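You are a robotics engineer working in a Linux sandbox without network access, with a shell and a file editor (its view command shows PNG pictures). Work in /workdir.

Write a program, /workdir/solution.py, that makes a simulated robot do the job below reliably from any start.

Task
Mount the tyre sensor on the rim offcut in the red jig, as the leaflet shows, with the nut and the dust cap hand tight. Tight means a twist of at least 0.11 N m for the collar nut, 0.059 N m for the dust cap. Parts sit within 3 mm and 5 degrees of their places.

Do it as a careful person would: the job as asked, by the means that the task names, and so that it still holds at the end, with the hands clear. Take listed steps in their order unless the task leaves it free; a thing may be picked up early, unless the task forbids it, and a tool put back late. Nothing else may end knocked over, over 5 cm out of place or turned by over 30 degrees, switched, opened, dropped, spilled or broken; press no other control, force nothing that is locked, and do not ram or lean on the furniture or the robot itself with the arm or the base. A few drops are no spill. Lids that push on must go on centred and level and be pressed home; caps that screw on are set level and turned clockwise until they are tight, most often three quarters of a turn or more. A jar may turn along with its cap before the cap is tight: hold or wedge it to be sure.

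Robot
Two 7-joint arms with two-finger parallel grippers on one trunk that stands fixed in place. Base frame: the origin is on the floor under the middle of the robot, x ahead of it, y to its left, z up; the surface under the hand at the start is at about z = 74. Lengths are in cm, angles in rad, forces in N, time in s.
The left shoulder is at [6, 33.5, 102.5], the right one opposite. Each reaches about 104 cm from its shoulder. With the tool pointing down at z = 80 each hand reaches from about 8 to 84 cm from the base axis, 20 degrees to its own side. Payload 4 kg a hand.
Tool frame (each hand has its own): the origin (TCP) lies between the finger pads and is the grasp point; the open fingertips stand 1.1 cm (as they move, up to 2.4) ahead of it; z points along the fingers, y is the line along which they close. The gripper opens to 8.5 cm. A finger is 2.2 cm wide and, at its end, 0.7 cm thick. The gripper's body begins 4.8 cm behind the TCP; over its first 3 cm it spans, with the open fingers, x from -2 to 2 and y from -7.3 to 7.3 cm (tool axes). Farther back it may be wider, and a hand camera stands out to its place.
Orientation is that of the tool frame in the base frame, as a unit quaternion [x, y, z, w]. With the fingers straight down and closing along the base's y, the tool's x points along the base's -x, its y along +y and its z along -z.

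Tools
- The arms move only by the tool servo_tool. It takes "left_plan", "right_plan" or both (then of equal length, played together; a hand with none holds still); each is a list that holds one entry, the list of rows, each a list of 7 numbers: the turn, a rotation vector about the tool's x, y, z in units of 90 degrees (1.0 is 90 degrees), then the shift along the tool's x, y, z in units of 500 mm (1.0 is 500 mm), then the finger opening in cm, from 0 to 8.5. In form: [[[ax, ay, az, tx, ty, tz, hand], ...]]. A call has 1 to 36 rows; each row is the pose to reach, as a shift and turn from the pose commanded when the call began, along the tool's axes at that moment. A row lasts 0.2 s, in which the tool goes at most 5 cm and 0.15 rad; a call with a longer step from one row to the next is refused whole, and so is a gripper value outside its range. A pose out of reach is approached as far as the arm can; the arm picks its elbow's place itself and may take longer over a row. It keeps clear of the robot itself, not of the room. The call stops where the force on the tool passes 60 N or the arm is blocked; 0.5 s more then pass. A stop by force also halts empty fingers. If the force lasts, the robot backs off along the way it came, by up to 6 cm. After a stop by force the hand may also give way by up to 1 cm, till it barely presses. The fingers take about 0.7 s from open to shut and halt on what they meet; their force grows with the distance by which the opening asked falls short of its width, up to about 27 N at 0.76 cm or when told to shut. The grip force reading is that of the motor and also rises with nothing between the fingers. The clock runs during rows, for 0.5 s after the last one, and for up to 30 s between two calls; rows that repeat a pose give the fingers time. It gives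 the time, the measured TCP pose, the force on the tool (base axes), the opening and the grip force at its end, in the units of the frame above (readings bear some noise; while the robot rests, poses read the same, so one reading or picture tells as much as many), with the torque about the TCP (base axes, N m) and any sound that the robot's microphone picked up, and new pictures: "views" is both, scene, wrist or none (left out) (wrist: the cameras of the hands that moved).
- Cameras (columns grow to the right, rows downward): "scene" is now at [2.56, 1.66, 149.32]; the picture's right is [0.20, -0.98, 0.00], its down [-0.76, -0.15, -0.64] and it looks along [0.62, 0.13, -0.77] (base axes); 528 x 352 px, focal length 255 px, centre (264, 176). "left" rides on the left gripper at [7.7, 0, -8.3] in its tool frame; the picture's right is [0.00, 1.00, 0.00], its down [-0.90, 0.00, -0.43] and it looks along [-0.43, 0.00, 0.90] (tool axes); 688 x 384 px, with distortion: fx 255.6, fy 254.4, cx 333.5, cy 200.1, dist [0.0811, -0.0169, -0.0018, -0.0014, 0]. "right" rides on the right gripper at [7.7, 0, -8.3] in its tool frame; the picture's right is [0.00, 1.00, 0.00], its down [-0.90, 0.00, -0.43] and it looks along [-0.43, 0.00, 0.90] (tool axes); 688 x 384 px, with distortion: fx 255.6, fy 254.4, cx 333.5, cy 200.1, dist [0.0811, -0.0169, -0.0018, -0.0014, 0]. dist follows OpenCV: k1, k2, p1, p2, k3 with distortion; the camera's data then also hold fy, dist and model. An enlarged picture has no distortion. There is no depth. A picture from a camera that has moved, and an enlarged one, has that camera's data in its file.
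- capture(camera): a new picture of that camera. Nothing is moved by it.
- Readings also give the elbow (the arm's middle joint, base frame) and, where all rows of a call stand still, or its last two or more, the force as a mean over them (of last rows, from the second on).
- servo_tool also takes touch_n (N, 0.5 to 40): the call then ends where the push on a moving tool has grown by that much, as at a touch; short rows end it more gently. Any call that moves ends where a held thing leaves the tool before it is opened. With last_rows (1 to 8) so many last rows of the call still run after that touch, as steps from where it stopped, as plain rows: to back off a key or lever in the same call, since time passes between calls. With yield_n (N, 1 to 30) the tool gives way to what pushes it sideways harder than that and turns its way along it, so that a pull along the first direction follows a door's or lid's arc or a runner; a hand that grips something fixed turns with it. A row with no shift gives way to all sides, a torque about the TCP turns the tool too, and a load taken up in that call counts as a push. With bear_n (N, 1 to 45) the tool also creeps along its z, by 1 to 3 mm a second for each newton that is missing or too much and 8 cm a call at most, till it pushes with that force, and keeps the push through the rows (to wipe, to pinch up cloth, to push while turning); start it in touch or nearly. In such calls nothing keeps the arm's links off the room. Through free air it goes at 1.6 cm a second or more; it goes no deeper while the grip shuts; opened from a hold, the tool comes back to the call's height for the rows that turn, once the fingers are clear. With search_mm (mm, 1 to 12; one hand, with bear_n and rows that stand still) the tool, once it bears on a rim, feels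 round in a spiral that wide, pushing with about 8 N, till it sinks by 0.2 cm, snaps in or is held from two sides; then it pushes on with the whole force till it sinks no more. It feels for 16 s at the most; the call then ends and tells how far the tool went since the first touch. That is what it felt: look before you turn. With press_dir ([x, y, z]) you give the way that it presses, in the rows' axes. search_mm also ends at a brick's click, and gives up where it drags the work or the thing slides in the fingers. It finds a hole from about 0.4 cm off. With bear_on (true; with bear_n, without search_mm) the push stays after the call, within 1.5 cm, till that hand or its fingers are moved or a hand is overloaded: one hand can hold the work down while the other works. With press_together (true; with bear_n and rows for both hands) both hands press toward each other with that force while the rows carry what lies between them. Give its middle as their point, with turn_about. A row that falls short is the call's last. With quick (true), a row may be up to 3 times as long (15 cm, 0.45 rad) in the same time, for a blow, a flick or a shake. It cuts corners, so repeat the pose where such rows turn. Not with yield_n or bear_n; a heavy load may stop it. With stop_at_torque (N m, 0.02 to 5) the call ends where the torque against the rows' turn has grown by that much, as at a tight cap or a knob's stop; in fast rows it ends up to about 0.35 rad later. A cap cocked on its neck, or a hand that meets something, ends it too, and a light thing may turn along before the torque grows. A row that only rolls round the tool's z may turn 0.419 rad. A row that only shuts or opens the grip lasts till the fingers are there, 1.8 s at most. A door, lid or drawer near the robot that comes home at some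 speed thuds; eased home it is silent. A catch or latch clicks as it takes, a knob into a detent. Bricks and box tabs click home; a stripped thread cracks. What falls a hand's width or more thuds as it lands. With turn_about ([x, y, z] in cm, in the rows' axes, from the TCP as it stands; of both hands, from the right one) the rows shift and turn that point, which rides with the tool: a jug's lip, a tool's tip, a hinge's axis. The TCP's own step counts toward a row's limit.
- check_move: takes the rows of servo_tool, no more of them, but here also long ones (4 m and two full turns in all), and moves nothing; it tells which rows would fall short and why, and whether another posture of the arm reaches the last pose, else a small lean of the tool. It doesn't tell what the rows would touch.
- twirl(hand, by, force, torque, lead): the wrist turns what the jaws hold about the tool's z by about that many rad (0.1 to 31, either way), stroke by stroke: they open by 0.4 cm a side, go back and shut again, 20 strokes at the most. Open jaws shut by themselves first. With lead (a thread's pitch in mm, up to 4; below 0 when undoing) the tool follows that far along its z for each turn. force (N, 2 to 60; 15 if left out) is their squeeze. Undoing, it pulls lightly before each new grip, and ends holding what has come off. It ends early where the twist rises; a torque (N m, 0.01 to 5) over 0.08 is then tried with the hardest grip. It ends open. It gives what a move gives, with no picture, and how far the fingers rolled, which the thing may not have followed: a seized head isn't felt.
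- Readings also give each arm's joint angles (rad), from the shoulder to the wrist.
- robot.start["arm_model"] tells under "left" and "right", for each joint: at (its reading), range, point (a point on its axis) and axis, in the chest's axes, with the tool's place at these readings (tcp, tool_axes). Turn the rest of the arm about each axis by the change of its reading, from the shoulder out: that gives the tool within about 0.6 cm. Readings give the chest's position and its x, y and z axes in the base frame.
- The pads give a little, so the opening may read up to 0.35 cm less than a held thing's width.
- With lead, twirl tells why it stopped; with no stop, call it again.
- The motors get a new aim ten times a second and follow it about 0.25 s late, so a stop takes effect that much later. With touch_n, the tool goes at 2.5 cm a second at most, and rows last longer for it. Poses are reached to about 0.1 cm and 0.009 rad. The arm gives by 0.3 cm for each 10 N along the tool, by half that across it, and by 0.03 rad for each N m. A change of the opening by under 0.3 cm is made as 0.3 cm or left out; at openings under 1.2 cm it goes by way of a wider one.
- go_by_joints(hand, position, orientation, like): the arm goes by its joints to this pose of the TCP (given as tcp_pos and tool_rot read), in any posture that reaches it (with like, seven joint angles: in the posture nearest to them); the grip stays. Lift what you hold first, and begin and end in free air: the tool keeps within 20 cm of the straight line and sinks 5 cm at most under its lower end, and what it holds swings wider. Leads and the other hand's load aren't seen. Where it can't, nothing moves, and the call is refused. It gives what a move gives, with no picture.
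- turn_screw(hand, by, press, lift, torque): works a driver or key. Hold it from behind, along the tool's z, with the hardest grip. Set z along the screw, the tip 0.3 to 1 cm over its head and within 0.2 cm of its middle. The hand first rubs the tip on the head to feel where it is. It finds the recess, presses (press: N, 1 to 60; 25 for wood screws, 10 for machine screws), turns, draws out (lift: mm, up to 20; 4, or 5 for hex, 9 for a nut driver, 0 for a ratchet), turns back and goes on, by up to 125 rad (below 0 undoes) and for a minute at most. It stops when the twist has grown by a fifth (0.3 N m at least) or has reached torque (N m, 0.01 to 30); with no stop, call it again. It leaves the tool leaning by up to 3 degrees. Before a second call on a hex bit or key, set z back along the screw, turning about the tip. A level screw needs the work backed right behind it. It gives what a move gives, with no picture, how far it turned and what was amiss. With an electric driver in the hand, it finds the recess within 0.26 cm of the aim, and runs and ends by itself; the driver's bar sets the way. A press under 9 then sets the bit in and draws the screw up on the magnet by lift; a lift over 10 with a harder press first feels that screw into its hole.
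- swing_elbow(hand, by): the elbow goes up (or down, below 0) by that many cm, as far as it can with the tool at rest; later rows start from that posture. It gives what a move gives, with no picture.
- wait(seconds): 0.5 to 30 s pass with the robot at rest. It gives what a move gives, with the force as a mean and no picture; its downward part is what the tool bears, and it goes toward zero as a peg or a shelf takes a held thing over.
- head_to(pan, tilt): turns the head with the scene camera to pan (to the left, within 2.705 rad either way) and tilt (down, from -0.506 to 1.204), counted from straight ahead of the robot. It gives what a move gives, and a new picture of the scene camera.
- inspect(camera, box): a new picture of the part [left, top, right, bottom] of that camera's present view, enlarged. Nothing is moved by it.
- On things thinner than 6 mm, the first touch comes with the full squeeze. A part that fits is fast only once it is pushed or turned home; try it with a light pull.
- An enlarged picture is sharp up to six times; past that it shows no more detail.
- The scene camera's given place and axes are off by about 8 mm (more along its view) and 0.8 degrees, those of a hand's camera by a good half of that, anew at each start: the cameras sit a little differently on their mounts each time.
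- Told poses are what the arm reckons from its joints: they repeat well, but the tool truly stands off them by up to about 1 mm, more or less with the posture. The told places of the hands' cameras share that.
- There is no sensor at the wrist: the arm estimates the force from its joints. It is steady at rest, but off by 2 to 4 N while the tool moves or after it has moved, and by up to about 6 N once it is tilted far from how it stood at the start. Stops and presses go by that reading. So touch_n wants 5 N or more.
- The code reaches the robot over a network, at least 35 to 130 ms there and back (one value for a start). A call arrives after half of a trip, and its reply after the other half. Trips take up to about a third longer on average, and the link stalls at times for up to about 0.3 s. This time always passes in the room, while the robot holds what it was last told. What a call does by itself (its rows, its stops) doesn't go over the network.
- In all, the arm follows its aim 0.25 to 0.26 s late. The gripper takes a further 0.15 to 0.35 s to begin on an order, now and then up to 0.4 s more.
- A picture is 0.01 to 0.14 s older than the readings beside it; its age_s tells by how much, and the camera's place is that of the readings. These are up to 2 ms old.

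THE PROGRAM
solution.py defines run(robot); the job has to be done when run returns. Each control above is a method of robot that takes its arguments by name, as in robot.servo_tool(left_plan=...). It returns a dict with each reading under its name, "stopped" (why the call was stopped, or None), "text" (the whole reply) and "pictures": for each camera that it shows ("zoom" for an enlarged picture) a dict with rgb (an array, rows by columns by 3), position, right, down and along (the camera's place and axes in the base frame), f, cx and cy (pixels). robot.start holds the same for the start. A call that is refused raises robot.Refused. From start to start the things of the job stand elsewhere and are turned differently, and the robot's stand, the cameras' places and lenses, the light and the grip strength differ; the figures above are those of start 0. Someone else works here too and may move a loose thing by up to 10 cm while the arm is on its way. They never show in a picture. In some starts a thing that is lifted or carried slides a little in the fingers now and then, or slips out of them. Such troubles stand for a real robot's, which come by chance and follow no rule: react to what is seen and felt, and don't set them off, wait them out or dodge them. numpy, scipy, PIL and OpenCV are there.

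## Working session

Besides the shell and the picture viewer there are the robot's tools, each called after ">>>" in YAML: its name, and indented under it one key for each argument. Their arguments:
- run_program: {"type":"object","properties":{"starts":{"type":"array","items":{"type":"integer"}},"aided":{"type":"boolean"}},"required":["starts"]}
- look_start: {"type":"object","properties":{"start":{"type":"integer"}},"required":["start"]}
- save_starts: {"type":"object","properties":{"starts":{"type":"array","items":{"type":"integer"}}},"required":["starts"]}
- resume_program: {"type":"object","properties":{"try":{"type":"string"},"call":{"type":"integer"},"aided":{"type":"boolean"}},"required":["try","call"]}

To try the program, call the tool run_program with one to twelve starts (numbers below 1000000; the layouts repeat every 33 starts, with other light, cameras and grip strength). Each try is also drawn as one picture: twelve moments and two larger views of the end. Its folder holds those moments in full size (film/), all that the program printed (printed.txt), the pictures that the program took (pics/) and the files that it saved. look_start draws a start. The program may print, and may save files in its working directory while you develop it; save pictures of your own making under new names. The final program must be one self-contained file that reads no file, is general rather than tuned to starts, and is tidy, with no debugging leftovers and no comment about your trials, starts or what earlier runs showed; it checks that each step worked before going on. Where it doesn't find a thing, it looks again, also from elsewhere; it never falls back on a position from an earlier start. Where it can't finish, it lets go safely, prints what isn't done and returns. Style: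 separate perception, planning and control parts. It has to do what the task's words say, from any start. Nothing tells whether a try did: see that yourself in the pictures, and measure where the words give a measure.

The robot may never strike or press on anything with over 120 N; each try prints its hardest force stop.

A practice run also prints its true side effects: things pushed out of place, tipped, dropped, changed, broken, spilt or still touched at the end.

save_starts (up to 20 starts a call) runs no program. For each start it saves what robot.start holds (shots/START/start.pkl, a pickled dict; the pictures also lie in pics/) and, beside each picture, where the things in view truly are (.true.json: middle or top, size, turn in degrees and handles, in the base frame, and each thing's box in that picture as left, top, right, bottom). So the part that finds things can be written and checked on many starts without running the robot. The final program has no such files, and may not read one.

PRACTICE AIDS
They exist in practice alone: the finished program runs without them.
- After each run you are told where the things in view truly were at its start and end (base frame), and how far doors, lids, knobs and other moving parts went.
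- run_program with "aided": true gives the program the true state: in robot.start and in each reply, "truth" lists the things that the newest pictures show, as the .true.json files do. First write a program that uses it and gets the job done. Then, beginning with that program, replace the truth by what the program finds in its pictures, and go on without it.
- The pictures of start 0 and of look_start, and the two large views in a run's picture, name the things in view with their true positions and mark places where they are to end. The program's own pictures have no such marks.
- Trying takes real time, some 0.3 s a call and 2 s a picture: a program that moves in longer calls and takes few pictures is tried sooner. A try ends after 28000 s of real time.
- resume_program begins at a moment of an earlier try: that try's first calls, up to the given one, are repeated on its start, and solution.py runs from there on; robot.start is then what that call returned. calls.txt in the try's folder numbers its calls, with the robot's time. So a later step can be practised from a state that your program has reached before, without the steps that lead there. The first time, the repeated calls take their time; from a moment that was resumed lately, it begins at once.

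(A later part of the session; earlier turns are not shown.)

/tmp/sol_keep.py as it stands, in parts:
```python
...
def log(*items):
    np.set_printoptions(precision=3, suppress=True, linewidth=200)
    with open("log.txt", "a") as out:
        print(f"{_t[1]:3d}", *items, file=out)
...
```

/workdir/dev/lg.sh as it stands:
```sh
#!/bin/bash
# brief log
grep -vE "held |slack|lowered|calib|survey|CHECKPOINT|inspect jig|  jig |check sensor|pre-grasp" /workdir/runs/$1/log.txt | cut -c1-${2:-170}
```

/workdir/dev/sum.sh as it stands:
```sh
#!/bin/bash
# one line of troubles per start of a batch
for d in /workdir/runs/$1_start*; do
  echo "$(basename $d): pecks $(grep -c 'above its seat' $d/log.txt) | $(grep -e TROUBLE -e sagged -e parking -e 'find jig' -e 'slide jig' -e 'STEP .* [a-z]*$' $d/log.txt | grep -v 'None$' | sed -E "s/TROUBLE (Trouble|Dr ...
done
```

>>> run_program:
  starts: [1012,1013,1014,1015,1016,1017,1018,1019,1020,1021,1022,1023]

```text
start 1012: the program ran to its end; ended at 685 s after 226 calls; force stops 0; side effects: none; picture: runs/070_start1012/film.png
truly, at the start (base frame, cm): valve jig middle [70.1, 5.7, 78.3], turned -63.0 degrees; upright tyre sensor middle [65.0, 24.0, 78.7], turned -90.0 degrees; sealing grommet middle [73.0, -12.0, 76.3], turned -90.0 degrees; wheel rim offcut middle [75.9, 26.0, 76.9], turned -90.0 degrees; collar nut middle [79.4, -18.4, 76.0], turned 14.0 degrees; dust cap middle [55.0, 0.6, 75.9], turned -118.0 degrees; blue parts board middle [68.0, 4.0, 75.1], turned -90.0 degrees
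truly, at the end (base frame, cm): valve jig middle [70.1, 5.7, 78.3], turned -63.0 degrees; upright tyre sensor middle [70.1, 5.7, 80.5], turned -64.0 degrees; sealing grommet middle [70.1, 5.7, 80.5], turned -123.0 degrees; wheel rim offcut middle [70.5, 5.9, 81.4], turned -64.0 degrees; collar nut middle [70.1, 5.7, 81.8], turned -31.0 degrees; dust cap middle [70.1, 5.7, 83.9], turned -100.0 degrees; blue parts board middle [68.0, 4.0, 75.1], turned -90.0 degrees; valve mount leaflet middle [94.8, 4.0, 87.3], turned -90.0 degrees

start 1013: the program ran to its end; ended at 602 s after 192 calls; force stops 0; side effects: none; picture: runs/070_start1013/film.png
truly, at the start (base frame, cm): valve jig middle [62.9, 11.8, 78.3], turned -131.0 degrees; upright tyre sensor middle [60.0, 29.0, 78.7], turned -90.0 degrees; sealing grommet middle [68.0, -7.0, 76.3], turned -90.0 degrees; wheel rim offcut middle [70.9, 31.0, 76.9], turned -90.0 degrees; collar nut middle [73.1, -13.6, 76.0], turned 156.0 degrees; dust cap middle [50.8, 6.1, 75.9], turned -103.0 degrees; blue parts board middle [63.0, 9.0, 75.1], turned -90.0 degrees; valve mount leaflet middle [89.8, 9.0, 87.3], turned -90.0 degrees
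truly, at the end (base frame, cm): valve jig middle [62.9, 11.8, 78.3], turned -132.0 degrees; upright tyre sensor middle [62.9, 11.8, 80.5], turned 48.0 degrees; sealing grommet middle [62.9, 11.7, 80.5], turned 8.0 degrees; wheel rim offcut middle [63.2, 11.5, 81.4], turned -132.0 degrees; collar nut middle [62.9, 11.7, 81.8], turned 146.0 degrees; dust cap middle [62.9, 11.7, 83.9], turned -89.0 degrees; blue parts board middle [63.0, 9.0, 75.1], turned -90.0 degrees; valve mount leaflet middle [89.8, 9.0, 87.3], turned -90.0 degrees

start 1014: the program ran to its end; ended at 613 s after 203 calls; force stops 0; side effects: none; picture: runs/070_start1014/film.png
truly, at the start (base frame, cm): valve jig middle [65.8, 8.6, 78.3], turned -75.0 degrees; upright tyre sensor middle [65.0, 34.0, 78.7], turned -90.0 degrees; sealing grommet middle [73.0, -2.0, 76.3], turned -90.0 degrees; wheel rim offcut middle [75.9, 36.0, 76.9], turned -90.0 degrees; collar nut middle [68.0, -9.0, 76.4], turned -90.0 degrees; dust cap middle [57.7, 5.5, 75.9], turned 109.0 degrees; blue parts board middle [68.0, 14.0, 75.1], turned -90.0 degrees
truly, at the end (base frame, cm): valve jig middle [65.8, 8.6, 78.3], turned -75.0 degrees; upright tyre sensor middle [65.8, 8.6, 80.5], turned -76.0 degrees; wheel rim offcut middle [66.2, 8.7, 81.4], turned -76.0 degrees; collar nut middle [65.8, 8.6, 81.8], turned -87.0 degrees; dust cap middle [65.8, 8.6, 83.9], turned 115.0 degrees; blue parts board middle [68.0, 14.0, 75.1], turned -90.0 degrees; valve mount leaflet middle [94.8, 14.0, 87.3], turned -90.0 degrees

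start 1015: the program ran to its end; ended at 618 s after 199 calls; force stops 0; side effects: none; picture: runs/070_start1015/film.png
truly, at the start (base frame, cm): valve jig middle [67.1, 7.9, 78.3], turned 13.0 degrees; upright tyre sensor middle [65.0, 34.0, 78.7], turned -90.0 degrees; sealing grommet middle [73.0, -2.0, 76.3], turned -90.0 degrees; wheel rim offcut middle [75.9, 36.0, 76.9], turned -90.0 degrees; collar nut middle [68.0, -9.0, 76.4], turned -90.0 degrees; dust cap middle [55.0, 13.1, 75.9], turned -21.0 degrees
truly, at the end (base frame, cm): valve jig middle [67.1, 7.9, 78.3], turned 13.0 degrees; upright tyre sensor middle [67.0, 7.9, 80.5], turned 12.0 degrees; sealing grommet middle [67.0, 7.9, 80.5], turned -57.0 degrees; wheel rim offcut middle [66.9, 8.3, 81.4], turned 13.0 degrees; collar nut middle [67.0, 7.9, 81.8], turned -104.0 degrees; dust cap middle [67.0, 7.9, 83.9], turned -21.0 degrees; blue parts board middle [68.0, 14.0, 75.1], turned -90.0 degrees; valve mount leaflet middle [94.8, 14.0, 87.3], turned -90.0 degrees

start 1016: the program ran to its end; ended at 655 s after 212 calls; force stops 0; side effects: none; picture: runs/070_start1016/film.png
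truly, at the start (base frame, cm): valve jig middle [72.0, -2.0, 78.3], turned -3.0 degrees; upright tyre sensor middle [60.0, 19.0, 78.7], turned -90.0 degrees; sealing grommet middle [68.0, -17.0, 76.3], turned -90.0 degrees; wheel rim offcut middle [70.9, 21.0, 76.9], turned -90.0 degrees; collar nut middle [59.0, -23.8, 76.0], turned -19.0 degrees; dust cap middle [51.6, -9.7, 75.9], turned -34.0 degrees; blue parts board middle [63.0, -1.0, 75.1], turned -90.0 degrees; valve mount leaflet middle [89.8, -1.0, 87.3], turned -90.0 degrees
truly, at the end (base frame, cm): valve jig middle [71.2, -1.5, 78.3], turned -4.0 degrees; upright tyre sensor middle [71.2, -1.5, 80.5], turned -4.0 degrees; sealing grommet middle [71.2, -1.5, 80.5], turned -44.0 degrees; wheel rim offcut middle [71.3, -1.1, 81.4], turned -4.0 degrees; collar nut middle [71.2, -1.5, 81.8], turned -44.0 degrees; dust cap middle [71.3, -1.5, 83.9], turned -21.0 degrees; blue parts board middle [63.0, -1.0, 75.1], turned -90.0 degrees; valve mount leaflet middle [89.8, -1.0, 87.3], turned -90.0 degrees

start 1017: the program ran to its end; ended at 640 s after 212 calls; force stops 0; side effects: none; picture: runs/070_start1017/film.png
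truly, at the start (base frame, cm): valve jig middle [72.1, 10.8, 78.3], turned 148.0 degrees; upright tyre sensor middle [65.0, 34.0, 78.7], turned -90.0 degrees; sealing grommet middle [73.0, -2.0, 76.3], turned -90.0 degrees; wheel rim offcut middle [75.9, 36.0, 76.9], turned -90.0 degrees; collar nut middle [72.9, -8.9, 76.0], turned 177.0 degrees; dust cap middle [60.9, 24.0, 75.9], turned 45.0 degrees
truly, at the end (base frame, cm): valve jig middle [72.1, 10.9, 78.3], turned 148.0 degrees; upright tyre sensor middle [72.1, 10.9, 80.5], turned -33.0 degrees; sealing grommet middle [72.1, 10.9, 80.5], turned -107.0 degrees; wheel rim offcut middle [71.9, 10.5, 81.4], turned 147.0 degrees; collar nut middle [72.1, 10.9, 81.8], turned 129.0 degrees; dust cap middle [72.1, 10.9, 83.9], turned 29.0 degrees; blue parts board middle [68.0, 14.0, 75.1], turned -90.0 degrees; valve mount leaflet middle [94.8, 14.0, 87.3], turned -90.0 degrees

start 1018: the program ran to its end; ended at 609 s after 205 calls; force stops 0; side effects: none; picture: runs/070_start1018/film.png
truly, at the start (base frame, cm): valve jig middle [70.8, 16.3, 78.3], turned -77.0 degrees; upright tyre sensor middle [60.0, 34.0, 78.7], turned -90.0 degrees; sealing grommet middle [68.0, -2.0, 76.3], turned -90.0 degrees; wheel rim offcut middle [70.9, 36.0, 76.9], turned -90.0 degrees; collar nut middle [63.0, -9.0, 76.4], turned -90.0 degrees; dust cap middle [48.2, 4.4, 75.9], turned 39.0 degrees; blue parts board middle [63.0, 14.0, 75.1], turned -90.0 degrees
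truly, at the end (base frame, cm): valve jig middle [70.8, 16.3, 78.3], turned -77.0 degrees; upright tyre sensor middle [70.8, 16.4, 80.5], turned -78.0 degrees; wheel rim offcut middle [71.3, 16.5, 81.4], turned -77.0 degrees; collar nut middle [70.9, 16.4, 81.8], turned -89.0 degrees; dust cap middle [70.9, 16.4, 83.9], turned 28.0 degrees; valve mount leaflet middle [89.8, 14.0, 87.3], turned -90.0 degrees; blue parts board middle [63.0, 14.0, 75.1], turned -90.0 degrees

start 1019: the program ran to its end; ended at 610 s after 188 calls; force stops 0; side effects: none; picture: runs/070_start1019/film.png
truly, at the start (base frame, cm): valve jig middle [62.1, 3.9, 78.3], turned 119.0 degrees; upright tyre sensor middle [60.0, 29.0, 78.7], turned -90.0 degrees; sealing grommet middle [68.0, -7.0, 76.3], turned -90.0 degrees; wheel rim offcut middle [70.9, 31.0, 76.9], turned -90.0 degrees; collar nut middle [59.2, -7.9, 76.0], turned -60.0 degrees; dust cap middle [50.2, 15.0, 75.9], turned 31.0 degrees; blue parts board middle [63.0, 9.0, 75.1], turned -90.0 degrees
truly, at the end (base frame, cm): valve jig middle [62.1, 3.9, 78.3], turned 119.0 degrees; upright tyre sensor middle [62.1, 3.9, 80.5], turned -62.0 degrees; sealing grommet middle [62.1, 3.9, 80.5], turned -102.0 degrees; wheel rim offcut middle [61.8, 3.7, 81.4], turned 118.0 degrees; collar nut middle [62.1, 3.9, 81.8], turned 34.0 degrees; dust cap middle [62.1, 3.9, 83.9], turned 17.0 degrees; blue parts board middle [63.0, 9.0, 75.1], turned -90.0 degrees; valve mount leaflet middle [89.8, 9.0, 87.3], turned -90.0 degrees

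start 1020: the program ran to its end; ended at 585 s after 186 calls; force stops 0; side effects: none; picture: runs/070_start1020/film.png
truly, at the start (base frame, cm): valve jig middle [67.9, 16.2, 78.3], turned 89.0 degrees; upright tyre sensor middle [60.0, 29.0, 78.7], turned -90.0 degrees; wheel rim offcut middle [70.9, 31.0, 76.9], turned -90.0 degrees; collar nut middle [63.0, -14.0, 76.4], turned -90.0 degrees; dust cap middle [53.3, -4.9, 75.9], turned 173.0 degrees; blue parts board middle [63.0, 9.0, 75.1], turned -90.0 degrees
truly, at the end (base frame, cm): valve jig middle [67.9, 16.2, 78.3], turned 89.0 degrees; upright tyre sensor middle [67.9, 16.2, 80.5], turned -92.0 degrees; sealing grommet middle [67.9, 16.2, 80.5], turned -130.0 degrees; wheel rim offcut middle [67.4, 16.2, 81.4], turned 89.0 degrees; collar nut middle [67.8, 16.2, 81.8], turned -109.0 degrees; dust cap middle [67.8, 16.2, 83.9], turned -164.0 degrees; blue parts board middle [63.0, 9.0, 75.1], turned -90.0 degrees; valve mount leaflet middle [89.8, 9.0, 87.3], turned -90.0 degrees

start 1021: the program ran to its end; ended at 617 s after 190 calls; force stops 0; side effects: none; picture: runs/070_start1021/film.png
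truly, at the start (base frame, cm): valve jig middle [64.9, 17.5, 78.3], turned 18.0 degrees; upright tyre sensor middle [60.0, 29.0, 78.7], turned -90.0 degrees; sealing grommet middle [68.0, -7.0, 76.3], turned -90.0 degrees; wheel rim offcut middle [70.9, 31.0, 76.9], turned -90.0 degrees; collar nut middle [63.0, -14.0, 76.4], turned -90.0 degrees; dust cap middle [52.9, -9.1, 75.9], turned -149.0 degrees; blue parts board middle [63.0, 9.0, 75.1], turned -90.0 degrees
truly, at the end (base frame, cm): valve jig middle [64.9, 17.5, 78.3], turned 17.0 degrees; upright tyre sensor middle [64.9, 17.5, 80.5], turned 17.0 degrees; sealing grommet middle [64.9, 17.5, 80.5], turned -23.0 degrees; wheel rim offcut middle [64.8, 17.9, 81.4], turned 17.0 degrees; collar nut middle [64.9, 17.5, 81.8], turned -99.0 degrees; dust cap middle [64.9, 17.5, 83.9], turned -133.0 degrees; blue parts board middle [63.0, 9.0, 75.1], turned -90.0 degrees; valve mount leaflet middle [90.1, 8.2, 87.3], turned -90.0 degrees

start 1022: the program ran to its end; ended at 593 s after 187 calls; force stops 0; side effects: none; picture: runs/070_start1022/film.png
truly, at the start (base frame, cm): valve jig middle [71.0, 11.4, 78.3], turned -10.0 degrees; upright tyre sensor middle [65.0, 34.0, 78.7], turned -90.0 degrees; sealing grommet middle [73.0, -2.0, 76.3], turned -90.0 degrees; wheel rim offcut middle [75.9, 36.0, 76.9], turned -90.0 degrees; collar nut middle [64.0, -9.3, 76.0], turned 88.0 degrees; dust cap middle [58.7, 28.2, 75.9], turned 4.0 degrees
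truly, at the end (base frame, cm): valve jig middle [71.0, 11.4, 78.3], turned -10.0 degrees; upright tyre sensor middle [71.0, 11.4, 80.5], turned -11.0 degrees; sealing grommet middle [71.0, 11.5, 80.5], turned -68.0 degrees; wheel rim offcut middle [71.1, 11.9, 81.4], turned -11.0 degrees; collar nut middle [71.0, 11.5, 81.8], turned 3.0 degrees; dust cap middle [71.0, 11.5, 83.9], turned -7.0 degrees; blue parts board middle [68.0, 14.0, 75.1], turned -90.0 degrees; valve mount leaflet middle [94.8, 14.0, 87.3], turned -90.0 degrees

start 1023: the program ran to its end; ended at 605 s after 196 calls; force stops 0; side effects: none; picture: runs/070_start1023/film.png
truly, at the start (base frame, cm): valve jig middle [72.2, 14.9, 78.3], turned 95.0 degrees; upright tyre sensor middle [60.0, 29.0, 78.7], turned -90.0 degrees; sealing grommet middle [68.0, -7.0, 76.3], turned -90.0 degrees; wheel rim offcut middle [70.9, 31.0, 76.9], turned -90.0 degrees; collar nut middle [70.8, -13.9, 76.0], turned -67.0 degrees; dust cap middle [49.1, -3.5, 75.9], turned -3.0 degrees; blue parts board middle [63.0, 9.0, 75.1], turned -90.0 degrees; valve mount leaflet middle [89.8, 9.0, 87.3], turned -90.0 degrees
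truly, at the end (base frame, cm): valve jig middle [72.2, 14.9, 78.3], turned 95.0 degrees; upright tyre sensor middle [72.1, 14.9, 80.5], turned -85.0 degrees; sealing grommet middle [72.1, 14.9, 80.5], turned -125.0 degrees; wheel rim offcut middle [71.7, 14.8, 81.4], turned 95.0 degrees; collar nut middle [72.1, 14.9, 81.8], turned -86.0 degrees; dust cap middle [72.1, 14.9, 83.9], turned 26.0 degrees; valve mount leaflet middle [89.8, 9.0, 87.3], turned -90.0 degrees; blue parts board middle [63.0, 9.0, 75.1], turned -90.0 degrees
```

```bash
cd /workdir && dev/sum.sh 070 | cut -c1-200 | head -60; grep -h "snug" runs/070_*/log.txt | cut -c1-100
```

```text
070_start1012: pecks 6 | 110 ('the collar nut moved') 2.8 ;137 parking collar nut ;
070_start1013: pecks 6 | 
070_start1014: pecks 7 | 
070_start1015: pecks 5 |  58 ('the fingers did not close on the grommet') 1.32 ;
070_start1016: pecks 5 |  21 slide jig ; 93 ('slip') 2.96 ;203 slide jig ;
070_start1017: pecks 5 |  58 ('the fingers did not close on the grommet') 1.36 ; 98 ('slip') 3.63 ;
070_start1018: pecks 5 | 149 ('the dust cap moved') 2.85 ;
070_start1019: pecks 5 | 
070_start1020: pecks 5 | 
070_start1021: pecks 5 | 
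070_start1022: pecks 5 | 
070_start1023: pecks 5 |  85 ('slip') 2.57 ;
180   snug [1.56, 1.44, 1.44, 1.48, 1.6]
217   snug [1.28, 1.28, 1.28, 1.28]
145   snug [1.56, 1.43, 1.39, 1.43, 1.56]
183   snug [1.29, 1.29, 1.29, 1.29]
143   snug [1.44, 1.39, 1.44, 1.51]
194   snug [1.27, 1.27, 1.27, 1.27]
151   snug [1.6, 1.6, 1.48, 1.4, 1.48, 1.55]
190   snug [1.27, 1.27, 1.27, 1.27]
157   snug [1.6, 1.55, 1.45, 1.45, 1.51, 1.6]
195   snug [1.28, 1.28, 1.28, 1.28]
166   snug [1.61, 1.61, 1.49, 1.4, 1.43, 1.49, 1.55]
203   snug [1.27, 1.27, 1.27, 1.27]
135   snug [1.56, 1.44, 1.4, 1.44, 1.52]
196   snug [1.29, 1.29, 1.29, 1.29]
141   snug [1.49, 1.39, 1.49, 1.56]
179   snug [1.27, 1.27, 1.27, 1.27]
139   snug [1.61, 1.56, 1.43, 1.4, 1.43, 1.43, 1.56]
177   snug [1.27, 1.27, 1.27, 1.27]
143   snug [1.55, 1.48, 1.4, 1.45, 1.45, 1.55]
181   snug [1.27, 1.27, 1.27, 1.27]
140   snug [1.61, 1.61, 1.47, 1.41, 1.41, 1.43, 1.52]
178   snug [1.28, 1.28, 1.28, 1.28]
150   snug [1.6, 1.51, 1.39, 1.45, 1.56]
187   snug [1.28, 1.28, 1.28, 1.28]
```

>>> run_program:
  starts: [2014,2015,2016,2017,2018,2019,2020,2021,2022,2023,2024,2025]

```text
start 2014: the program ran to its end; ended at 937 s after 379 calls; force stops 0; side effects: none; picture: runs/071_start2014/film.png
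truly, at the start (base frame, cm): valve jig middle [66.2, 7.3, 78.3], turned -18.0 degrees; upright tyre sensor middle [60.0, 24.0, 78.7], turned -90.0 degrees; sealing grommet middle [68.0, -12.0, 76.3], turned -90.0 degrees; wheel rim offcut middle [70.9, 26.0, 76.9], turned -90.0 degrees; collar nut middle [59.3, -10.2, 76.0], turned 140.0 degrees; dust cap middle [50.8, -11.8, 75.9], turned -101.0 degrees
truly, at the end (base frame, cm): valve jig middle [66.4, 7.4, 78.3], turned -18.0 degrees; upright tyre sensor middle [66.4, 7.5, 80.5], turned -19.0 degrees; sealing grommet middle [66.4, 7.5, 80.5], turned -59.0 degrees; wheel rim offcut middle [66.5, 7.8, 81.4], turned -19.0 degrees; collar nut middle [66.4, 7.5, 81.8], turned -162.0 degrees; dust cap middle [66.4, 7.5, 83.9], turned -88.0 degrees; blue parts board middle [63.1, 4.1, 75.1], turned -90.0 degrees; valve mount leaflet middle [89.8, 4.0, 87.3], turned -90.0 degrees

start 2015: the program ran to its end; ended at 605 s after 185 calls; force stops 0; side effects: none; picture: runs/071_start2015/film.png
truly, at the start (base frame, cm): valve jig middle [64.2, 14.7, 78.3], turned -124.0 degrees; upright tyre sensor middle [60.0, 29.0, 78.7], turned -90.0 degrees; sealing grommet middle [68.0, -7.0, 76.3], turned -90.0 degrees; wheel rim offcut middle [70.9, 31.0, 76.9], turned -90.0 degrees; collar nut middle [63.0, -14.0, 76.4], turned -90.0 degrees; dust cap middle [56.2, 3.0, 75.9], turned -47.0 degrees; blue parts board middle [63.0, 9.0, 75.1], turned -90.0 degrees
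truly, at the end (base frame, cm): valve jig middle [64.2, 14.8, 78.3], turned -125.0 degrees; upright tyre sensor middle [64.2, 14.8, 80.5], turned 55.0 degrees; sealing grommet middle [64.2, 14.8, 80.5], turned 16.0 degrees; wheel rim offcut middle [64.6, 14.5, 81.4], turned -125.0 degrees; collar nut middle [64.2, 14.8, 81.8], turned -85.0 degrees; dust cap middle [64.2, 14.8, 83.9], turned -25.0 degrees; blue parts board middle [63.0, 9.0, 75.1], turned -90.0 degrees; valve mount leaflet middle [89.8, 9.0, 87.3], turned -90.0 degrees

start 2016: the program ran to its end; ended at 627 s after 198 calls; force stops 0; side effects: none; picture: runs/071_start2016/film.png
truly, at the start (base frame, cm): valve jig middle [64.7, 4.3, 78.3], turned -99.0 degrees; upright tyre sensor middle [65.0, 33.8, 78.7], turned -90.0 degrees; wheel rim offcut middle [75.8, 35.8, 76.9], turned -90.0 degrees; collar nut middle [70.1, -9.0, 76.0], turned -70.0 degrees; dust cap middle [54.4, -3.2, 75.9], turned 162.0 degrees; blue parts board middle [68.0, 13.8, 75.1], turned -90.0 degrees
truly, at the end (base frame, cm): valve jig middle [64.8, 4.3, 78.3], turned -99.0 degrees; upright tyre sensor middle [64.8, 4.4, 80.5], turned -99.0 degrees; sealing grommet middle [64.8, 4.4, 80.5], turned -157.0 degrees; wheel rim offcut middle [65.2, 4.3, 81.4], turned -99.0 degrees; collar nut middle [64.8, 4.4, 81.8], turned -110.0 degrees; dust cap middle [64.8, 4.4, 83.9], turned 177.0 degrees; blue parts board middle [68.0, 13.8, 75.1], turned -90.0 degrees; valve mount leaflet middle [94.8, 14.0, 87.3], turned -90.0 degrees

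start 2017: the program ran to its end; ended at 863 s after 360 calls; force stops 0; side effects: none; picture: runs/071_start2017/film.png
truly, at the start (base frame, cm): valve jig middle [67.1, 15.0, 78.3], turned -99.0 degrees; upright tyre sensor middle [60.0, 29.0, 78.7], turned -90.0 degrees; sealing grommet middle [68.0, -7.0, 76.3], turned -90.0 degrees; wheel rim offcut middle [70.9, 31.0, 76.9], turned -90.0 degrees; collar nut middle [72.0, -14.2, 76.0], turned 94.0 degrees; dust cap middle [49.9, 0.9, 75.9], turned -79.0 degrees; blue parts board middle [63.0, 9.0, 75.1], turned -90.0 degrees; valve mount leaflet middle [89.8, 9.0, 87.3], turned -90.0 degrees
truly, at the end (base frame, cm): valve jig middle [67.5, 15.0, 78.3], turned -100.0 degrees; upright tyre sensor middle [67.5, 15.1, 80.5], turned -101.0 degrees; sealing grommet middle [67.5, 15.0, 80.5], turned -137.0 degrees; wheel rim offcut middle [67.9, 15.0, 81.4], turned -101.0 degrees; collar nut middle [67.5, 15.1, 81.8], turned 8.0 degrees; dust cap middle [67.5, 15.1, 83.9], turned -64.0 degrees; blue parts board middle [63.1, 9.0, 75.1], turned -90.0 degrees; valve mount leaflet middle [89.8, 9.0, 87.3], turned -90.0 degrees

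start 2018: the program ran to its end; ended at 601 s after 186 calls; force stops 0; side effects: none; picture: runs/071_start2018/film.png
truly, at the start (base frame, cm): valve jig middle [69.2, 10.4, 78.3], turned -55.0 degrees; upright tyre sensor middle [65.0, 34.0, 78.7], turned -90.0 degrees; sealing grommet middle [73.0, -2.0, 76.3], turned -90.0 degrees; wheel rim offcut middle [75.9, 36.0, 76.9], turned -90.0 degrees; collar nut middle [68.0, -9.0, 76.4], turned -90.0 degrees; dust cap middle [52.7, -0.6, 75.9], turned -17.0 degrees; blue parts board middle [68.0, 14.0, 75.1], turned -90.0 degrees
truly, at the end (base frame, cm): valve jig middle [69.2, 10.4, 78.3], turned -56.0 degrees; upright tyre sensor middle [69.2, 10.4, 80.5], turned -56.0 degrees; sealing grommet middle [69.3, 10.4, 80.5], turned -114.0 degrees; wheel rim offcut middle [69.6, 10.6, 81.4], turned -56.0 degrees; collar nut middle [69.2, 10.4, 81.8], turned -72.0 degrees; dust cap middle [69.2, 10.4, 83.9], turned 8.0 degrees; blue parts board middle [68.0, 14.0, 75.1], turned -90.0 degrees; valve mount leaflet middle [95.1, 15.4, 87.3], turned -91.0 degrees

start 2019: the program ran to its end; ended at 923 s after 395 calls; force stops 0; side effects: none; picture: runs/071_start2019/film.png
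truly, at the start (base frame, cm): valve jig middle [60.5, 11.6, 78.3], turned 61.0 degrees; upright tyre sensor middle [60.0, 29.0, 78.7], turned -90.0 degrees; sealing grommet middle [68.0, -7.0, 76.3], turned -90.0 degrees; wheel rim offcut middle [70.9, 31.0, 76.9], turned -90.0 degrees; collar nut middle [59.5, -4.1, 76.0], turned 151.0 degrees; dust cap middle [48.0, -7.4, 75.9], turned 63.0 degrees; blue parts board middle [63.0, 9.0, 75.1], turned -90.0 degrees
truly, at the end (base frame, cm): valve jig middle [60.7, 11.6, 78.3], turned 60.0 degrees; upright tyre sensor middle [60.7, 11.6, 80.5], turned -121.0 degrees; wheel rim offcut middle [60.3, 11.9, 81.4], turned 60.0 degrees; collar nut middle [60.7, 11.6, 81.8], turned 167.0 degrees; dust cap middle [60.7, 11.6, 83.9], turned 74.0 degrees; blue parts board middle [63.1, 9.0, 75.1], turned -90.0 degrees; valve mount leaflet middle [89.8, 9.0, 87.3], turned -90.0 degrees

start 2020: the program ran to its end; ended at 610 s after 184 calls; force stops 0; side effects: none; picture: runs/071_start2020/film.png
truly, at the start (base frame, cm): valve jig middle [69.6, 12.9, 78.3], turned 108.0 degrees; upright tyre sensor middle [60.0, 29.0, 78.7], turned -90.0 degrees; sealing grommet middle [68.0, -7.0, 76.3], turned -90.0 degrees; wheel rim offcut middle [70.9, 31.0, 76.9], turned -90.0 degrees; collar nut middle [63.0, -14.0, 76.4], turned -90.0 degrees; dust cap middle [58.0, 17.7, 75.9], turned 152.0 degrees; blue parts board middle [63.0, 9.0, 75.1], turned -90.0 degrees
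truly, at the end (base frame, cm): valve jig middle [69.6, 12.9, 78.3], turned 108.0 degrees; upright tyre sensor middle [69.6, 12.9, 80.5], turned -73.0 degrees; sealing grommet middle [69.6, 13.0, 80.5], turned -113.0 degrees; wheel rim offcut middle [69.2, 12.9, 81.4], turned 107.0 degrees; collar nut middle [69.6, 12.9, 81.8], turned -81.0 degrees; dust cap middle [69.6, 12.9, 83.9], turned 162.0 degrees; blue parts board middle [63.0, 9.0, 75.1], turned -90.0 degrees; valve mount leaflet middle [89.8, 9.0, 87.3], turned -90.0 degrees

start 2021: the program ran to its end; ended at 641 s after 208 calls; force stops 0; side effects: none; picture: runs/071_start2021/film.png
truly, at the start (base frame, cm): valve jig middle [67.4, 9.8, 78.3], turned -133.0 degrees; upright tyre sensor middle [60.0, 29.0, 78.7], turned -90.0 degrees; sealing grommet middle [68.0, -7.0, 76.3], turned -90.0 degrees; wheel rim offcut middle [70.9, 31.0, 76.9], turned -90.0 degrees; collar nut middle [68.6, -13.2, 76.0], turned 24.0 degrees; dust cap middle [53.9, 25.0, 75.9], turned -2.0 degrees; blue parts board middle [63.0, 9.0, 75.1], turned -90.0 degrees; valve mount leaflet middle [89.8, 9.0, 87.3], turned -90.0 degrees
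truly, at the end (base frame, cm): valve jig middle [67.4, 9.9, 78.3], turned -133.0 degrees; upright tyre sensor middle [67.4, 9.9, 80.5], turned 46.0 degrees; wheel rim offcut middle [67.7, 9.6, 81.4], turned -134.0 degrees; collar nut middle [67.4, 9.9, 81.8], turned 10.0 degrees; dust cap middle [67.5, 9.9, 83.9], turned -40.0 degrees; blue parts board middle [63.0, 9.0, 75.1], turned -90.0 degrees; valve mount leaflet middle [89.8, 9.0, 87.3], turned -90.0 degrees

start 2022: the program ran to its end; ended at 619 s after 208 calls; force stops 0; side effects: none; picture: runs/071_start2022/film.png
truly, at the start (base frame, cm): valve jig middle [61.5, 12.6, 78.3], turned -119.0 degrees; upright tyre sensor middle [60.0, 29.0, 78.7], turned -90.0 degrees; sealing grommet middle [68.0, -7.0, 76.3], turned -90.0 degrees; wheel rim offcut middle [70.9, 31.0, 76.9], turned -90.0 degrees; collar nut middle [63.0, -14.0, 76.4], turned -90.0 degrees; dust cap middle [54.0, 2.4, 75.9], turned -168.0 degrees; blue parts board middle [63.0, 9.0, 75.1], turned -90.0 degrees
truly, at the end (base frame, cm): valve jig middle [61.5, 12.6, 78.3], turned -119.0 degrees; upright tyre sensor middle [61.5, 12.7, 80.5], turned -119.0 degrees; wheel rim offcut middle [61.9, 12.5, 81.4], turned -119.0 degrees; collar nut middle [61.5, 12.7, 81.8], turned -102.0 degrees; dust cap middle [61.6, 12.7, 83.9], turned -172.0 degrees; blue parts board middle [63.0, 9.0, 75.1], turned -90.0 degrees; valve mount leaflet middle [89.8, 9.0, 87.3], turned -90.0 degrees

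start 2023: the program ran to its end; ended at 619 s after 218 calls; force stops 0; side effects: none; picture: runs/071_start2023/film.png
truly, at the start (base frame, cm): valve jig middle [69.9, 4.7, 78.3], turned 152.0 degrees; upright tyre sensor middle [60.0, 24.0, 78.7], turned -90.0 degrees; sealing grommet middle [68.0, -12.0, 76.3], turned -90.0 degrees; wheel rim offcut middle [70.9, 26.0, 76.9], turned -90.0 degrees; collar nut middle [59.2, -15.3, 76.0], turned -40.0 degrees; dust cap middle [47.3, -15.1, 75.9], turned -40.0 degrees; blue parts board middle [63.0, 4.0, 75.1], turned -90.0 degrees
truly, at the end (base frame, cm): valve jig middle [69.9, 4.7, 78.3], turned 152.0 degrees; upright tyre sensor middle [69.9, 4.8, 80.5], turned -29.0 degrees; wheel rim offcut middle [69.7, 4.4, 81.4], turned 152.0 degrees; collar nut middle [69.9, 4.8, 81.8], turned -43.0 degrees; dust cap middle [69.9, 4.8, 83.9], turned -3.0 degrees; blue parts board middle [63.0, 4.0, 75.1], turned -90.0 degrees; valve mount leaflet middle [89.8, 4.0, 87.3], turned -90.0 degrees

start 2024: the program ran to its end; ended at 608 s after 188 calls; force stops 0; side effects: none; picture: runs/071_start2024/film.png
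truly, at the start (base frame, cm): valve jig middle [66.3, 11.1, 78.3], turned 57.0 degrees; upright tyre sensor middle [60.0, 29.0, 78.7], turned -90.0 degrees; sealing grommet middle [68.0, -7.0, 76.3], turned -90.0 degrees; wheel rim offcut middle [70.9, 31.0, 76.9], turned -90.0 degrees; collar nut middle [59.3, -12.4, 76.0], turned 61.0 degrees; dust cap middle [55.0, 22.6, 75.9], turned 16.0 degrees; blue parts board middle [63.0, 9.0, 75.1], turned -90.0 degrees
truly, at the end (base frame, cm): valve jig middle [66.3, 11.1, 78.3], turned 57.0 degrees; upright tyre sensor middle [66.3, 11.1, 80.5], turned 56.0 degrees; sealing grommet middle [66.3, 11.1, 80.5], turned 18.0 degrees; wheel rim offcut middle [65.9, 11.3, 81.4], turned 56.0 degrees; collar nut middle [66.3, 11.1, 81.8], turned 37.0 degrees; dust cap middle [66.3, 11.1, 83.9], turned 7.0 degrees; blue parts board middle [63.0, 9.0, 75.1], turned -90.0 degrees; valve mount leaflet middle [89.8, 9.0, 87.3], turned -90.0 degrees

start 2025: the program ran to its end; ended at 677 s after 229 calls; force stops 0; side effects: none; picture: runs/071_start2025/film.png
truly, at the start (base frame, cm): valve jig middle [70.3, -0.7, 78.3], turned -113.0 degrees; upright tyre sensor middle [65.0, 19.0, 78.7], turned -90.0 degrees; sealing grommet middle [73.0, -17.0, 76.3], turned -90.0 degrees; wheel rim offcut middle [75.9, 21.0, 76.9], turned -90.0 degrees; collar nut middle [66.0, -23.1, 76.0], turned 83.0 degrees; dust cap middle [62.7, 9.1, 75.9], turned -77.0 degrees; blue parts board middle [68.0, -1.0, 75.1], turned -90.0 degrees
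truly, at the end (base frame, cm): valve jig middle [68.5, 0.4, 78.3], turned -110.0 degrees; upright tyre sensor middle [68.5, 0.4, 80.5], turned -111.0 degrees; sealing grommet middle [68.6, 0.4, 80.5], turned -145.0 degrees; wheel rim offcut middle [68.9, 0.3, 81.4], turned -111.0 degrees; collar nut middle [68.6, 0.4, 81.8], turned 83.0 degrees; dust cap middle [68.6, 0.4, 83.9], turned -90.0 degrees; blue parts board middle [68.0, -1.0, 75.1], turned -90.0 degrees; valve mount leaflet middle [94.8, -1.0, 87.3], turned -90.0 degrees
```

```bash
cd /workdir && dev/sum.sh 071 | cut -c1-420; for s in 2014 2017 2019; do echo == $s; dev/lg.sh 071_start$s 160 | grep -v "flat\|leaning" | awk '/part above/{n++; if(n>2 && n%4) next} !/part above/{n=0} {print}' | head -42; done
```

```text
071_start2014: pecks 42 |  34 sagged 0.73 ; 91 ('slip') 0.0 ;227 ('the rim does not sit in its place') 7.47 ;239 parking rim ;
071_start2015: pecks 5 | 
071_start2016: pecks 5 | 112 ('slip') 0.0 ;
071_start2017: pecks 49 | 218 parking rim ;
071_start2018: pecks 6 | 
071_start2019: pecks 43 |  84 ('slip') 1.16 ;240 parking rim ;253 ('the rim moved') 6.73 ;
071_start2020: pecks 5 | 
071_start2021: pecks 5 | 155 ('the dust cap moved') 2.81 ;
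071_start2022: pecks 5 | 154 ('the dust cap moved') 2.84 ;
071_start2023: pecks 7 | 
071_start2024: pecks 5 | 
071_start2025: pecks 8 |  21 slide jig ; 56 slide jig ;133 ('the collar nut moved') 2.8 ;
== 2014
  1 STEP move the right arm aside None
 21 STEP find the jig None
 26 taking sensor 0 [60.079 24.028 75.164  0.     0.     1.575] [60.079 24.028 78.913  0.     0.     1.575]
 31   gripped 1.44 [-0.    -0.048 -0.013  0.    -0.003  0.006] [ 0.6  0.3 -0.5]
 32 placing sensor 0.01 [66.234  7.331 80.726  0.001  0.003  2.82 ]
 34     sagged 0.73 [-0.093  0.07   1.467] [0.002 0.048 0.003]
 41   part above its seat by -0.09 [-0.128 -0.039]
 49 STEP fit the sensor None
 53 taking grommet 0 [ 68.039 -11.971  75.966   0.      0.      0.   ] [ 67.635 -11.505  78.078  -0.227  -0.196   2.285]
 57   gripped 1.85 [ 0.04   0.009 -0.041 -0.003 -0.001  0.001] [-1.4 -0.4  1.7]
 58 placing grommet 0.89 [65.749  7.546 82.328 -0.095 -0.284  2.825]
 67   part above its seat by 2.63 [-0.029 -0.085]
 70   part above its seat by 2.71 [0.121 0.055]
 81   check grommet 0.76 [ 0.053  0.093  4.982 -0.001  0.009  0.857]
 81 STEP fit the grommet None
 85 taking rim 0 [70.555 26.048 76.071  0.     0.    -1.57 ] [70.965 26.049 77.419  0.     0.     1.572]
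 90   gripped 5.56 [ 0.066  0.017  0.016 -0.001 -0.001  0.002] [-0.7  0.6  0. ]
 91 TROUBLE Dropped('a part slipped out of the fingers') 0.0 [70.83 25.94 79.73]
 98 taking rim 0 [70.507 26.097 76.012  0.     0.    -1.569] [70.916 26.332 77.469 -0.2   -0.     1.573]
103   gripped 5.56 [ 0.068  0.018 -0.037 -0.    -0.002  0.002] [-0.6  0.   0.7]
104 placing rim 0.01 [66.262  7.81  82.002 -0.062 -0.188  2.825]
113   part above its seat by 1.27 [ 0.045 -0.031]
116   part above its seat by 1.27 [ 0.115 -0.011]
123   part above its seat by 0.34 [-0.105 -0.171]
135   part above its seat by 0.36 [-0.105 -0.161]
139 placing rim 0.01 [66.275  7.871 82.012 -0.063 -0.188  2.825]
148   part above its seat by 1.27 [0.064 0.29 ]
151   part above its seat by 1.23 [ 0.204 -0.1  ]
157   part above its seat by 0.42 [-0.056 -0.02 ]
169   part above its seat by 0.33 [-0.016 -0.01 ]
173 placing rim 0.01 [66.226  7.68  82.015 -0.068 -0.186  2.811]
183   part above its seat by 0.63 [-0.045 -0.06 ]
187   part above its seat by 0.32 [-0.055 -0.05 ]
194   part above its seat by 0.33 [-0.025 -0.03 ]
206   part above its seat by 0.31 [0.005 0.   ]
210 placing rim 0.01 [66.305  7.76  82.013 -0.069 -0.186  2.817]
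219   part above its seat by 0.23 [-0.288 -1.065]
227   check rim 0.49 [ 0.154  0.177  5.302 -0.063 -0.01   0.001]
227 TROUBLE Trouble('the rim does not sit in its place') 7.47 [65.49  7.03 91.75]
234 taking rim 0 [66.626  7.649 81.346 -0.518  0.08  -0.31 ] [66.942  8.627 82.309 -0.497  0.16   2.825]
238   gripped 5.56 [ 0.011  0.008  0.003 -0.002 -0.001  0.001] [-2.3 -4.6  0.3]
239 parking rim [57.69  35.085 76.994  0.     0.3    0.   ] [58.098 35.497 78.275 -0.002  0.301  3.141]
== 2017
  1 STEP move the right arm aside None
 21 STEP find the jig None
 26 taking sensor 0 [60.014 29.024 75.094  0.     0.     1.571] [60.014 29.024 78.842  0.     0.     1.571]
 30   gripped 1.45 [ 0.02  -0.021  0.048 -0.003 -0.003  0.004] [ 0.4 -0.8 -0.4]
 31 placing sensor 0.15 [67.112 15.02  80.594  0.003  0.002  1.407]
 40   part above its seat by 0.01 [-0.011 -0.047]
 48 STEP fit the sensor None
 52 taking grommet 0 [67.998 -6.952 75.837  0.     0.     0.   ] [67.595 -6.486 77.95  -0.227 -0.196  2.285]
 56   gripped 1.83 [-0.018  0.001 -0.014  0.002  0.001  0.003] [ 0.5 -1.6 -0.7]
 57 placing grommet 1.03 [67.22  15.658 82.214 -0.298  0.045  1.409]
 66   part above its seat by -0.02 [-0.004  0.023]
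 74   check grommet 0.76 [ 0.034  0.101  5.071 -0.009  0.013  0.857]
 74 STEP fit the grommet None
 78 taking rim 0 [70.499 31.041 75.967  0.     0.    -1.57 ] [70.909 31.041 77.315  0.     0.     1.572]
 83   gripped 5.57 [ 0.041  0.025 -0.027  0.    -0.003 -0.   ] [ 1.1 -0.4 -0.5]
 84 placing rim 0.15 [67.574 14.886 81.798  0.003 -0.     1.412]
 93   part above its seat by 1.29 [-0.103  0.022]
 96   part above its seat by 1.42 [ 0.087 -0.078]
102   part above its seat by 0.4 [-0.113  0.072]
114   part above its seat by 0.4 [-0.023 -0.028]
118 placing rim 0.15 [67.613 14.878 81.794  0.004  0.006  1.408]
127   part above its seat by 1.4 [ 0.029 -0.001]
130   part above its seat by 1.38 [-0.051 -0.151]
137   part above its seat by 0.74 [-0.081  0.019]
147   part above its seat by 0.71 [-0.031 -0.091]
151 placing rim 0.15 [67.701 14.901 81.797  0.003  0.003  1.406]
161   part above its seat by 0.71 [-0.102 -0.041]
164   part above its seat by 0.38 [-0.092 -0.051]
169   part above its seat by 0.42 [-0.032  0.089]
180   part above its seat by 0.38 [-0.002 -0.041]
184 placing rim 0.16 [67.772 14.881 81.796  0.004  0.008  1.402]
193   part above its seat by 1.43 [ 0.062 -0.022]
196   part above its seat by 1.42 [-0.028 -0.302]
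202   part above its seat by 0.72 [-0.218  0.058]
214   part above its seat by 0.72 [-0.048 -0.112]
218 parking rim [54.524 17.296 76.923  0.079  0.293 -0.52 ] [55.14  17.454 78.216  0.144  0.266  2.617]
230 taking rim 2 [54.435 17.258 75.094  0.     0.    -0.521] [54.639 17.614 77.072  0.     0.     2.621]
234   gripped 5.57 [-0.063  0.035 -0.013  0.002  0.001 -0.001] [-0.2 -0.4  0.9]
235 placing rim 0.16 [67.85  15.002 82.415 -0.002 -0.002  1.402]
244   part above its seat by -0.03 [-0.021 -0.043]
252   check rim 0.93 [ 0.01   0.049  5.334 -0.022  0.001  0.004]
252 STEP fit the rim None
== 2019
  1 STEP move the right arm aside None
 21 STEP find the jig None
 26 taking sensor 0 [60.017 29.035 75.117  0.     0.     1.57 ] [60.017 29.035 78.865  0.    -0.     1.57 ]
 30   gripped 1.45 [-0.027 -0.032  0.02   0.004 -0.001  0.004] [ 1.2 -0.7 -0.4]
 31 placing sensor 0.23 [60.53  11.679 80.645 -0.001 -0.004  1.052]
 40   part above its seat by -0.0 [0.016 0.002]
 48 STEP fit the sensor None
 52 taking grommet 0 [68.014 -6.959 75.921  0.     0.    -0.   ] [67.611 -6.493 78.033 -0.227 -0.196  2.285]
 56   gripped 1.85 [-0.01   0.022  0.008 -0.005 -0.002  0.002] [-0.2 -0.5  0.6]
 57 placing grommet 1.11 [60.883 12.21  82.219 -0.257  0.152  1.053]
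 66   part above its seat by -0.02 [-0.018 -0.004]
 74   check grommet 0.77 [ 0.051 -0.075  5.012  0.008  0.017 -2.285]
 74 STEP fit the grommet None
 78 taking rim 0 [70.496 31.047 75.974 -0.    -0.    -1.572] [70.906 31.047 77.322  0.    -0.     1.57 ]
 83   gripped 5.54 [ 0.008  0.037 -0.034 -0.003  0.     0.003] [ 2.1 -0.9 -0.3]
 84 TROUBLE Dropped('a part slipped out of the fingers') 1.16 [70.99 31.1  79.97]
 91 taking rim 0 [68.096 31.067 75.955 -0.    -0.    -1.572] [68.506 31.066 77.303  0.    -0.     1.569]
 96   gripped 5.54 [ 0.023  0.055  0.048  0.     0.003 -0.003] [ 2.3  1.1 -0.8]
 97 placing rim 0.27 [60.23  11.856 81.747  0.002 -0.001  4.2  ]
109   part above its seat by 0.49 [-0.058  0.011]
112   part above its seat by 0.52 [-0.018  0.041]
118   part above its seat by 0.49 [-0.008  0.001]
130   part above its seat by 0.47 [0.042 0.001]
134 placing rim 0.27 [60.288 11.789 81.753  0.002 -0.002  4.197]
143   part above its seat by 0.47 [-0.061  0.046]
146   part above its seat by 0.47 [-0.001  0.036]
152   part above its seat by 0.44 [-0.011 -0.014]
163   part above its seat by 0.68 [-0.081  0.066]
167 placing rim 0.27 [60.351 11.754 81.758  0.001 -0.004  4.192]
178   part above its seat by 1.07 [-0.    -0.039]
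182   part above its seat by 0.37 [-0.06   0.041]
188   part above its seat by 0.38 [-0.04   0.061]
201   part above its seat by 0.27 [-0.05   0.071]
205 placing rim 0.27 [60.42  11.739 81.761  0.001 -0.004  4.192]
214   part above its seat by 0.55 [ 0.038 -0.043]
217   part above its seat by 0.54 [0.028 0.027]
223   part above its seat by 0.53 [0.048 0.017]
236   part above its seat by 0.49 [0.008 0.047]
240 parking rim [57.69  41.085 76.946  0.     0.3    0.   ] [58.081 41.506 78.207 -0.003  0.297  3.144]
251 taking rim 2 [57.911 43.781 75.117  0.     0.    -0.002] [57.912 44.191 77.095  0.     0.     3.139]
253 TROUBLE Trouble('the rim is no longer where it was') 6.73 [57.94 44.23 80.02]
261 candidate rim 0.9 [55.474 39.206 75.196  0.014 -0.005 -0.059]
```

```bash
cd /workdir && cat > dev/rimstat.py <<'EOF'
import glob,re,sys,numpy as np
rows=[]
def nums(s): return [float(x) for x in re.findall(r'-?\d+\.?\d*(?:e-?\d+)?', s)]
for d in sorted(glob.glob('runs/0[4-9]*_start*')):
    try: L=open(d+'/log.txt').read().splitlines()
    except: continue
    g=None; pk=[]; inrim=False; rim=None; sen=None
    for l in L:
        if 'check grommet' in l: g=nums(l.split('check grommet')[1])
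        if 'check sensor' in l and not inrim: sen=nums(l.split('check sensor')[1])
        if 'placing rim' in l: inrim=True
        if inrim and 'part above' in l: pk.append(nums(l.split('by')[1]))
        if inrim and 'check rim' in l: rim=nums(l.split('check rim')[1]); break
    if g and pk and rim: rows.append((d,g,pk,rim,sen))
print(len(rows))
import collections
bins=collections.defaultdict(list)
for d,g,pk,rim,sen in rows:
    r=np.hypot(g[1],g[2]); bins[min(int(r/0.02),6)].append(len(pk))
for k in sorted(bins): print(k*0.02, len(bins[k]), sorted(bins[k])[::-1][:25])
print('first-peck heights', np.histogram([pk[0][0] for _,_,pk,_,_ in rows], bins=[-1,0.1,0.25,0.35,0.55,0.8,1.05,1.25,1.6,5]))
for d,g,pk,rim,sen in rows:
    if len(pk)>3: print(d[5:], np.round(g[1:4],2), len(pk), [p[0] for p in pk[:5]], 'rim', np.round(rim[1:],3))
EOF
python3 dev/rimstat.py
```

```text
133
0.0 4 [6, 3, 1, 1]
0.02 14 [5, 5, 4, 3, 2, 1, 1, 1, 1, 1, 1, 1, 1, 1]
0.04 20 [9, 4, 4, 2, 2, 1, 1, 1, 1, 1, 1, 1, 1, 1, 1, 1, 1, 1, 1, 1]
0.06 31 [11, 7, 4, 3, 3, 3, 3, 2, 2, 2, 1, 1, 1, 1, 1, 1, 1, 1, 1, 1, 1, 1, 1, 1, 1]
0.08 42 [39, 19, 17, 7, 7, 7, 6, 5, 4, 3, 3, 3, 3, 2, 1, 1, 1, 1, 1, 1, 1, 1, 1, 1, 1]
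0.1 20 [37, 28, 7, 3, 3, 2, 2, 1, 1, 1, 1, 1, 1, 1, 1, 1, 1, 1, 1, 1]
0.12 2 [4, 1]
first-peck heights (array([84,  5,  0, 28,  2,  2, 10,  2,  0]), array([-1.  ,  0.1 ,  0.25,  0.35,  0.55,  0.8 ,  1.05,  1.25,  1.6 ,
        5.  ]))
041_start21 [-0.07  0.04  5.  ] 11 [0.46, 0.47, 0.46, 0.46, 0.46] rim [ 7.600e-02  8.200e-02  5.413e+00 -1.100e-02  2.000e-03 -2.000e-03]
042_start39 [-0.03 -0.03  5.03] 9 [0.44, 0.46, 0.46, 0.44, 0.45] rim [ 7.500e-02 -4.800e-02  5.369e+00 -2.000e-02 -1.000e-03 -1.000e-03]
042_start44 [ 0.02 -0.07  4.98] 7 [1.14, 1.15, 1.16, 1.15, 1.12] rim [-8.500e-02 -4.300e-02  5.392e+00 -1.000e-02 -0.000e+00 -1.000e-03]
044_start42 [-0.08  0.08  5.08] 7 [0.45, 0.45, 0.44, 0.45, 0.45] rim [-9.300e-02  4.200e-02  5.372e+00 -2.100e-02  1.000e-03  7.000e-03]
047_start72 [ 0.04 -0.07  5.14] 4 [1.09, 1.17, 0.5, 0.08] rim [ 6.700e-02 -3.800e-02  5.395e+00 -1.100e-02 -2.000e-03 -2.000e-03]
047_start73 [0.02 0.   5.03] 6 [0.47, 0.48, 0.45, 0.44, 0.45] rim [ 6.700e-02 -1.600e-02  5.321e+00 -2.800e-02 -2.000e-03  3.000e-03]
047_start79 [0.01 0.03 4.97] 5 [0.44, 0.43, 0.42, 0.44, -0.03] rim [-0.072 -0.055  5.365 -0.017  0.006  0.   ]
048_start83 [0.04 0.06 5.  ] 4 [0.42, 0.42, 0.42, -0.02] rim [ 3.700e-02  7.500e-02  5.416e+00 -1.300e-02  4.000e-03  1.000e-03]
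048_start86 [-0.04  0.08  4.99] 7 [0.43, 0.45, 0.43, 0.43, 0.98] rim [-9.00e-03  9.30e-02  5.36e+00 -4.00e-03 -4.00e-03  1.00e-03]
055_start118 [ 0.01 -0.09  4.97] 6 [0.52, 0.51, 0.52, 0.53, 0.54] rim [ 5.3e-02 -8.1e-02  5.4e+00 -1.7e-02 -3.0e-03 -1.0e-03]
057_start139 [-0.06 -0.08  4.99] 7 [1.12, 1.12, 1.08, 1.11, 0.47] rim [-8.7e-02 -6.2e-02  5.4e+00 -2.5e-02  2.0e-03  0.0e+00]
057_start140 [-0.08  0.09  5.07] 4 [0.43, 0.45, 0.44, -0.01] rim [-5.700e-02 -2.200e-02  5.358e+00 -1.900e-02 -0.000e+00  2.000e-03]
057_start142 [-0.02  0.    5.02] 4 [0.45, 0.46, 0.45, -0.04] rim [-2.500e-02  7.200e-02  5.361e+00 -2.000e-02  5.000e-03  6.000e-03]
057_start144 [-0.07  0.04  5.06] 5 [0.51, 0.46, 0.48, 0.48, 0.03] rim [-8.700e-02  3.000e-02  5.342e+00 -2.600e-02 -2.000e-03  7.000e-03]
057_start147 [-0.06 -0.    4.98] 4 [0.43, 0.42, 0.42, -0.02] rim [ 0.048 -0.052  5.393 -0.018 -0.     0.   ]
060_start165 [ 0.03 -0.01  5.03] 5 [1.0, 1.12, 0.49, 0.47, 0.07] rim [ 8.800e-02 -7.200e-02  5.371e+00 -3.300e-02  6.000e-03  1.000e-03]
067_start174 [-0.06 -0.06  5.04] 19 [0.44, 0.45, 0.44, 0.46, 0.43] rim [ 7.900e-02 -7.100e-02  5.399e+00 -2.100e-02 -3.000e-03  3.000e-03]
067_start182 [-0.04  0.08  5.05] 17 [1.16, 1.16, 1.17, 1.22, 1.1] rim [-6.600e-02  9.000e-03  5.404e+00 -2.200e-02  1.000e-02  3.000e-03]
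067_start184 [-0.06 -0.07  5.05] 7 [1.08, 1.1, 0.42, 0.43, 0.44] rim [-5.600e-02 -4.300e-02  5.376e+00 -2.000e-02  7.000e-03  5.000e-03]
071_start2014 [0.05 0.09 4.98] 28 [1.27, 1.27, 1.27, 0.34, 0.36] rim [ 1.540e-01  1.770e-01  5.302e+00 -6.300e-02 -1.000e-02  1.000e-03]
071_start2017 [0.03 0.1  5.07] 37 [1.29, 1.42, 1.31, 0.4, 0.72] rim [ 1.000e-02  4.900e-02  5.334e+00 -2.200e-02  1.000e-03  4.000e-03]
071_start2019 [ 0.05 -0.08  5.01] 39 [0.49, 0.52, 0.47, 0.49, 0.48] rim [-4.000e-02 -4.300e-02  5.326e+00 -2.300e-02  1.000e-03 -1.000e-03]
071_start2025 [-0.02 -0.04  4.98] 4 [0.55, 0.55, 0.48, 0.08] rim [-9.800e-02  7.000e-03  5.368e+00 -1.900e-02  0.000e+00 -4.000e-03]
```

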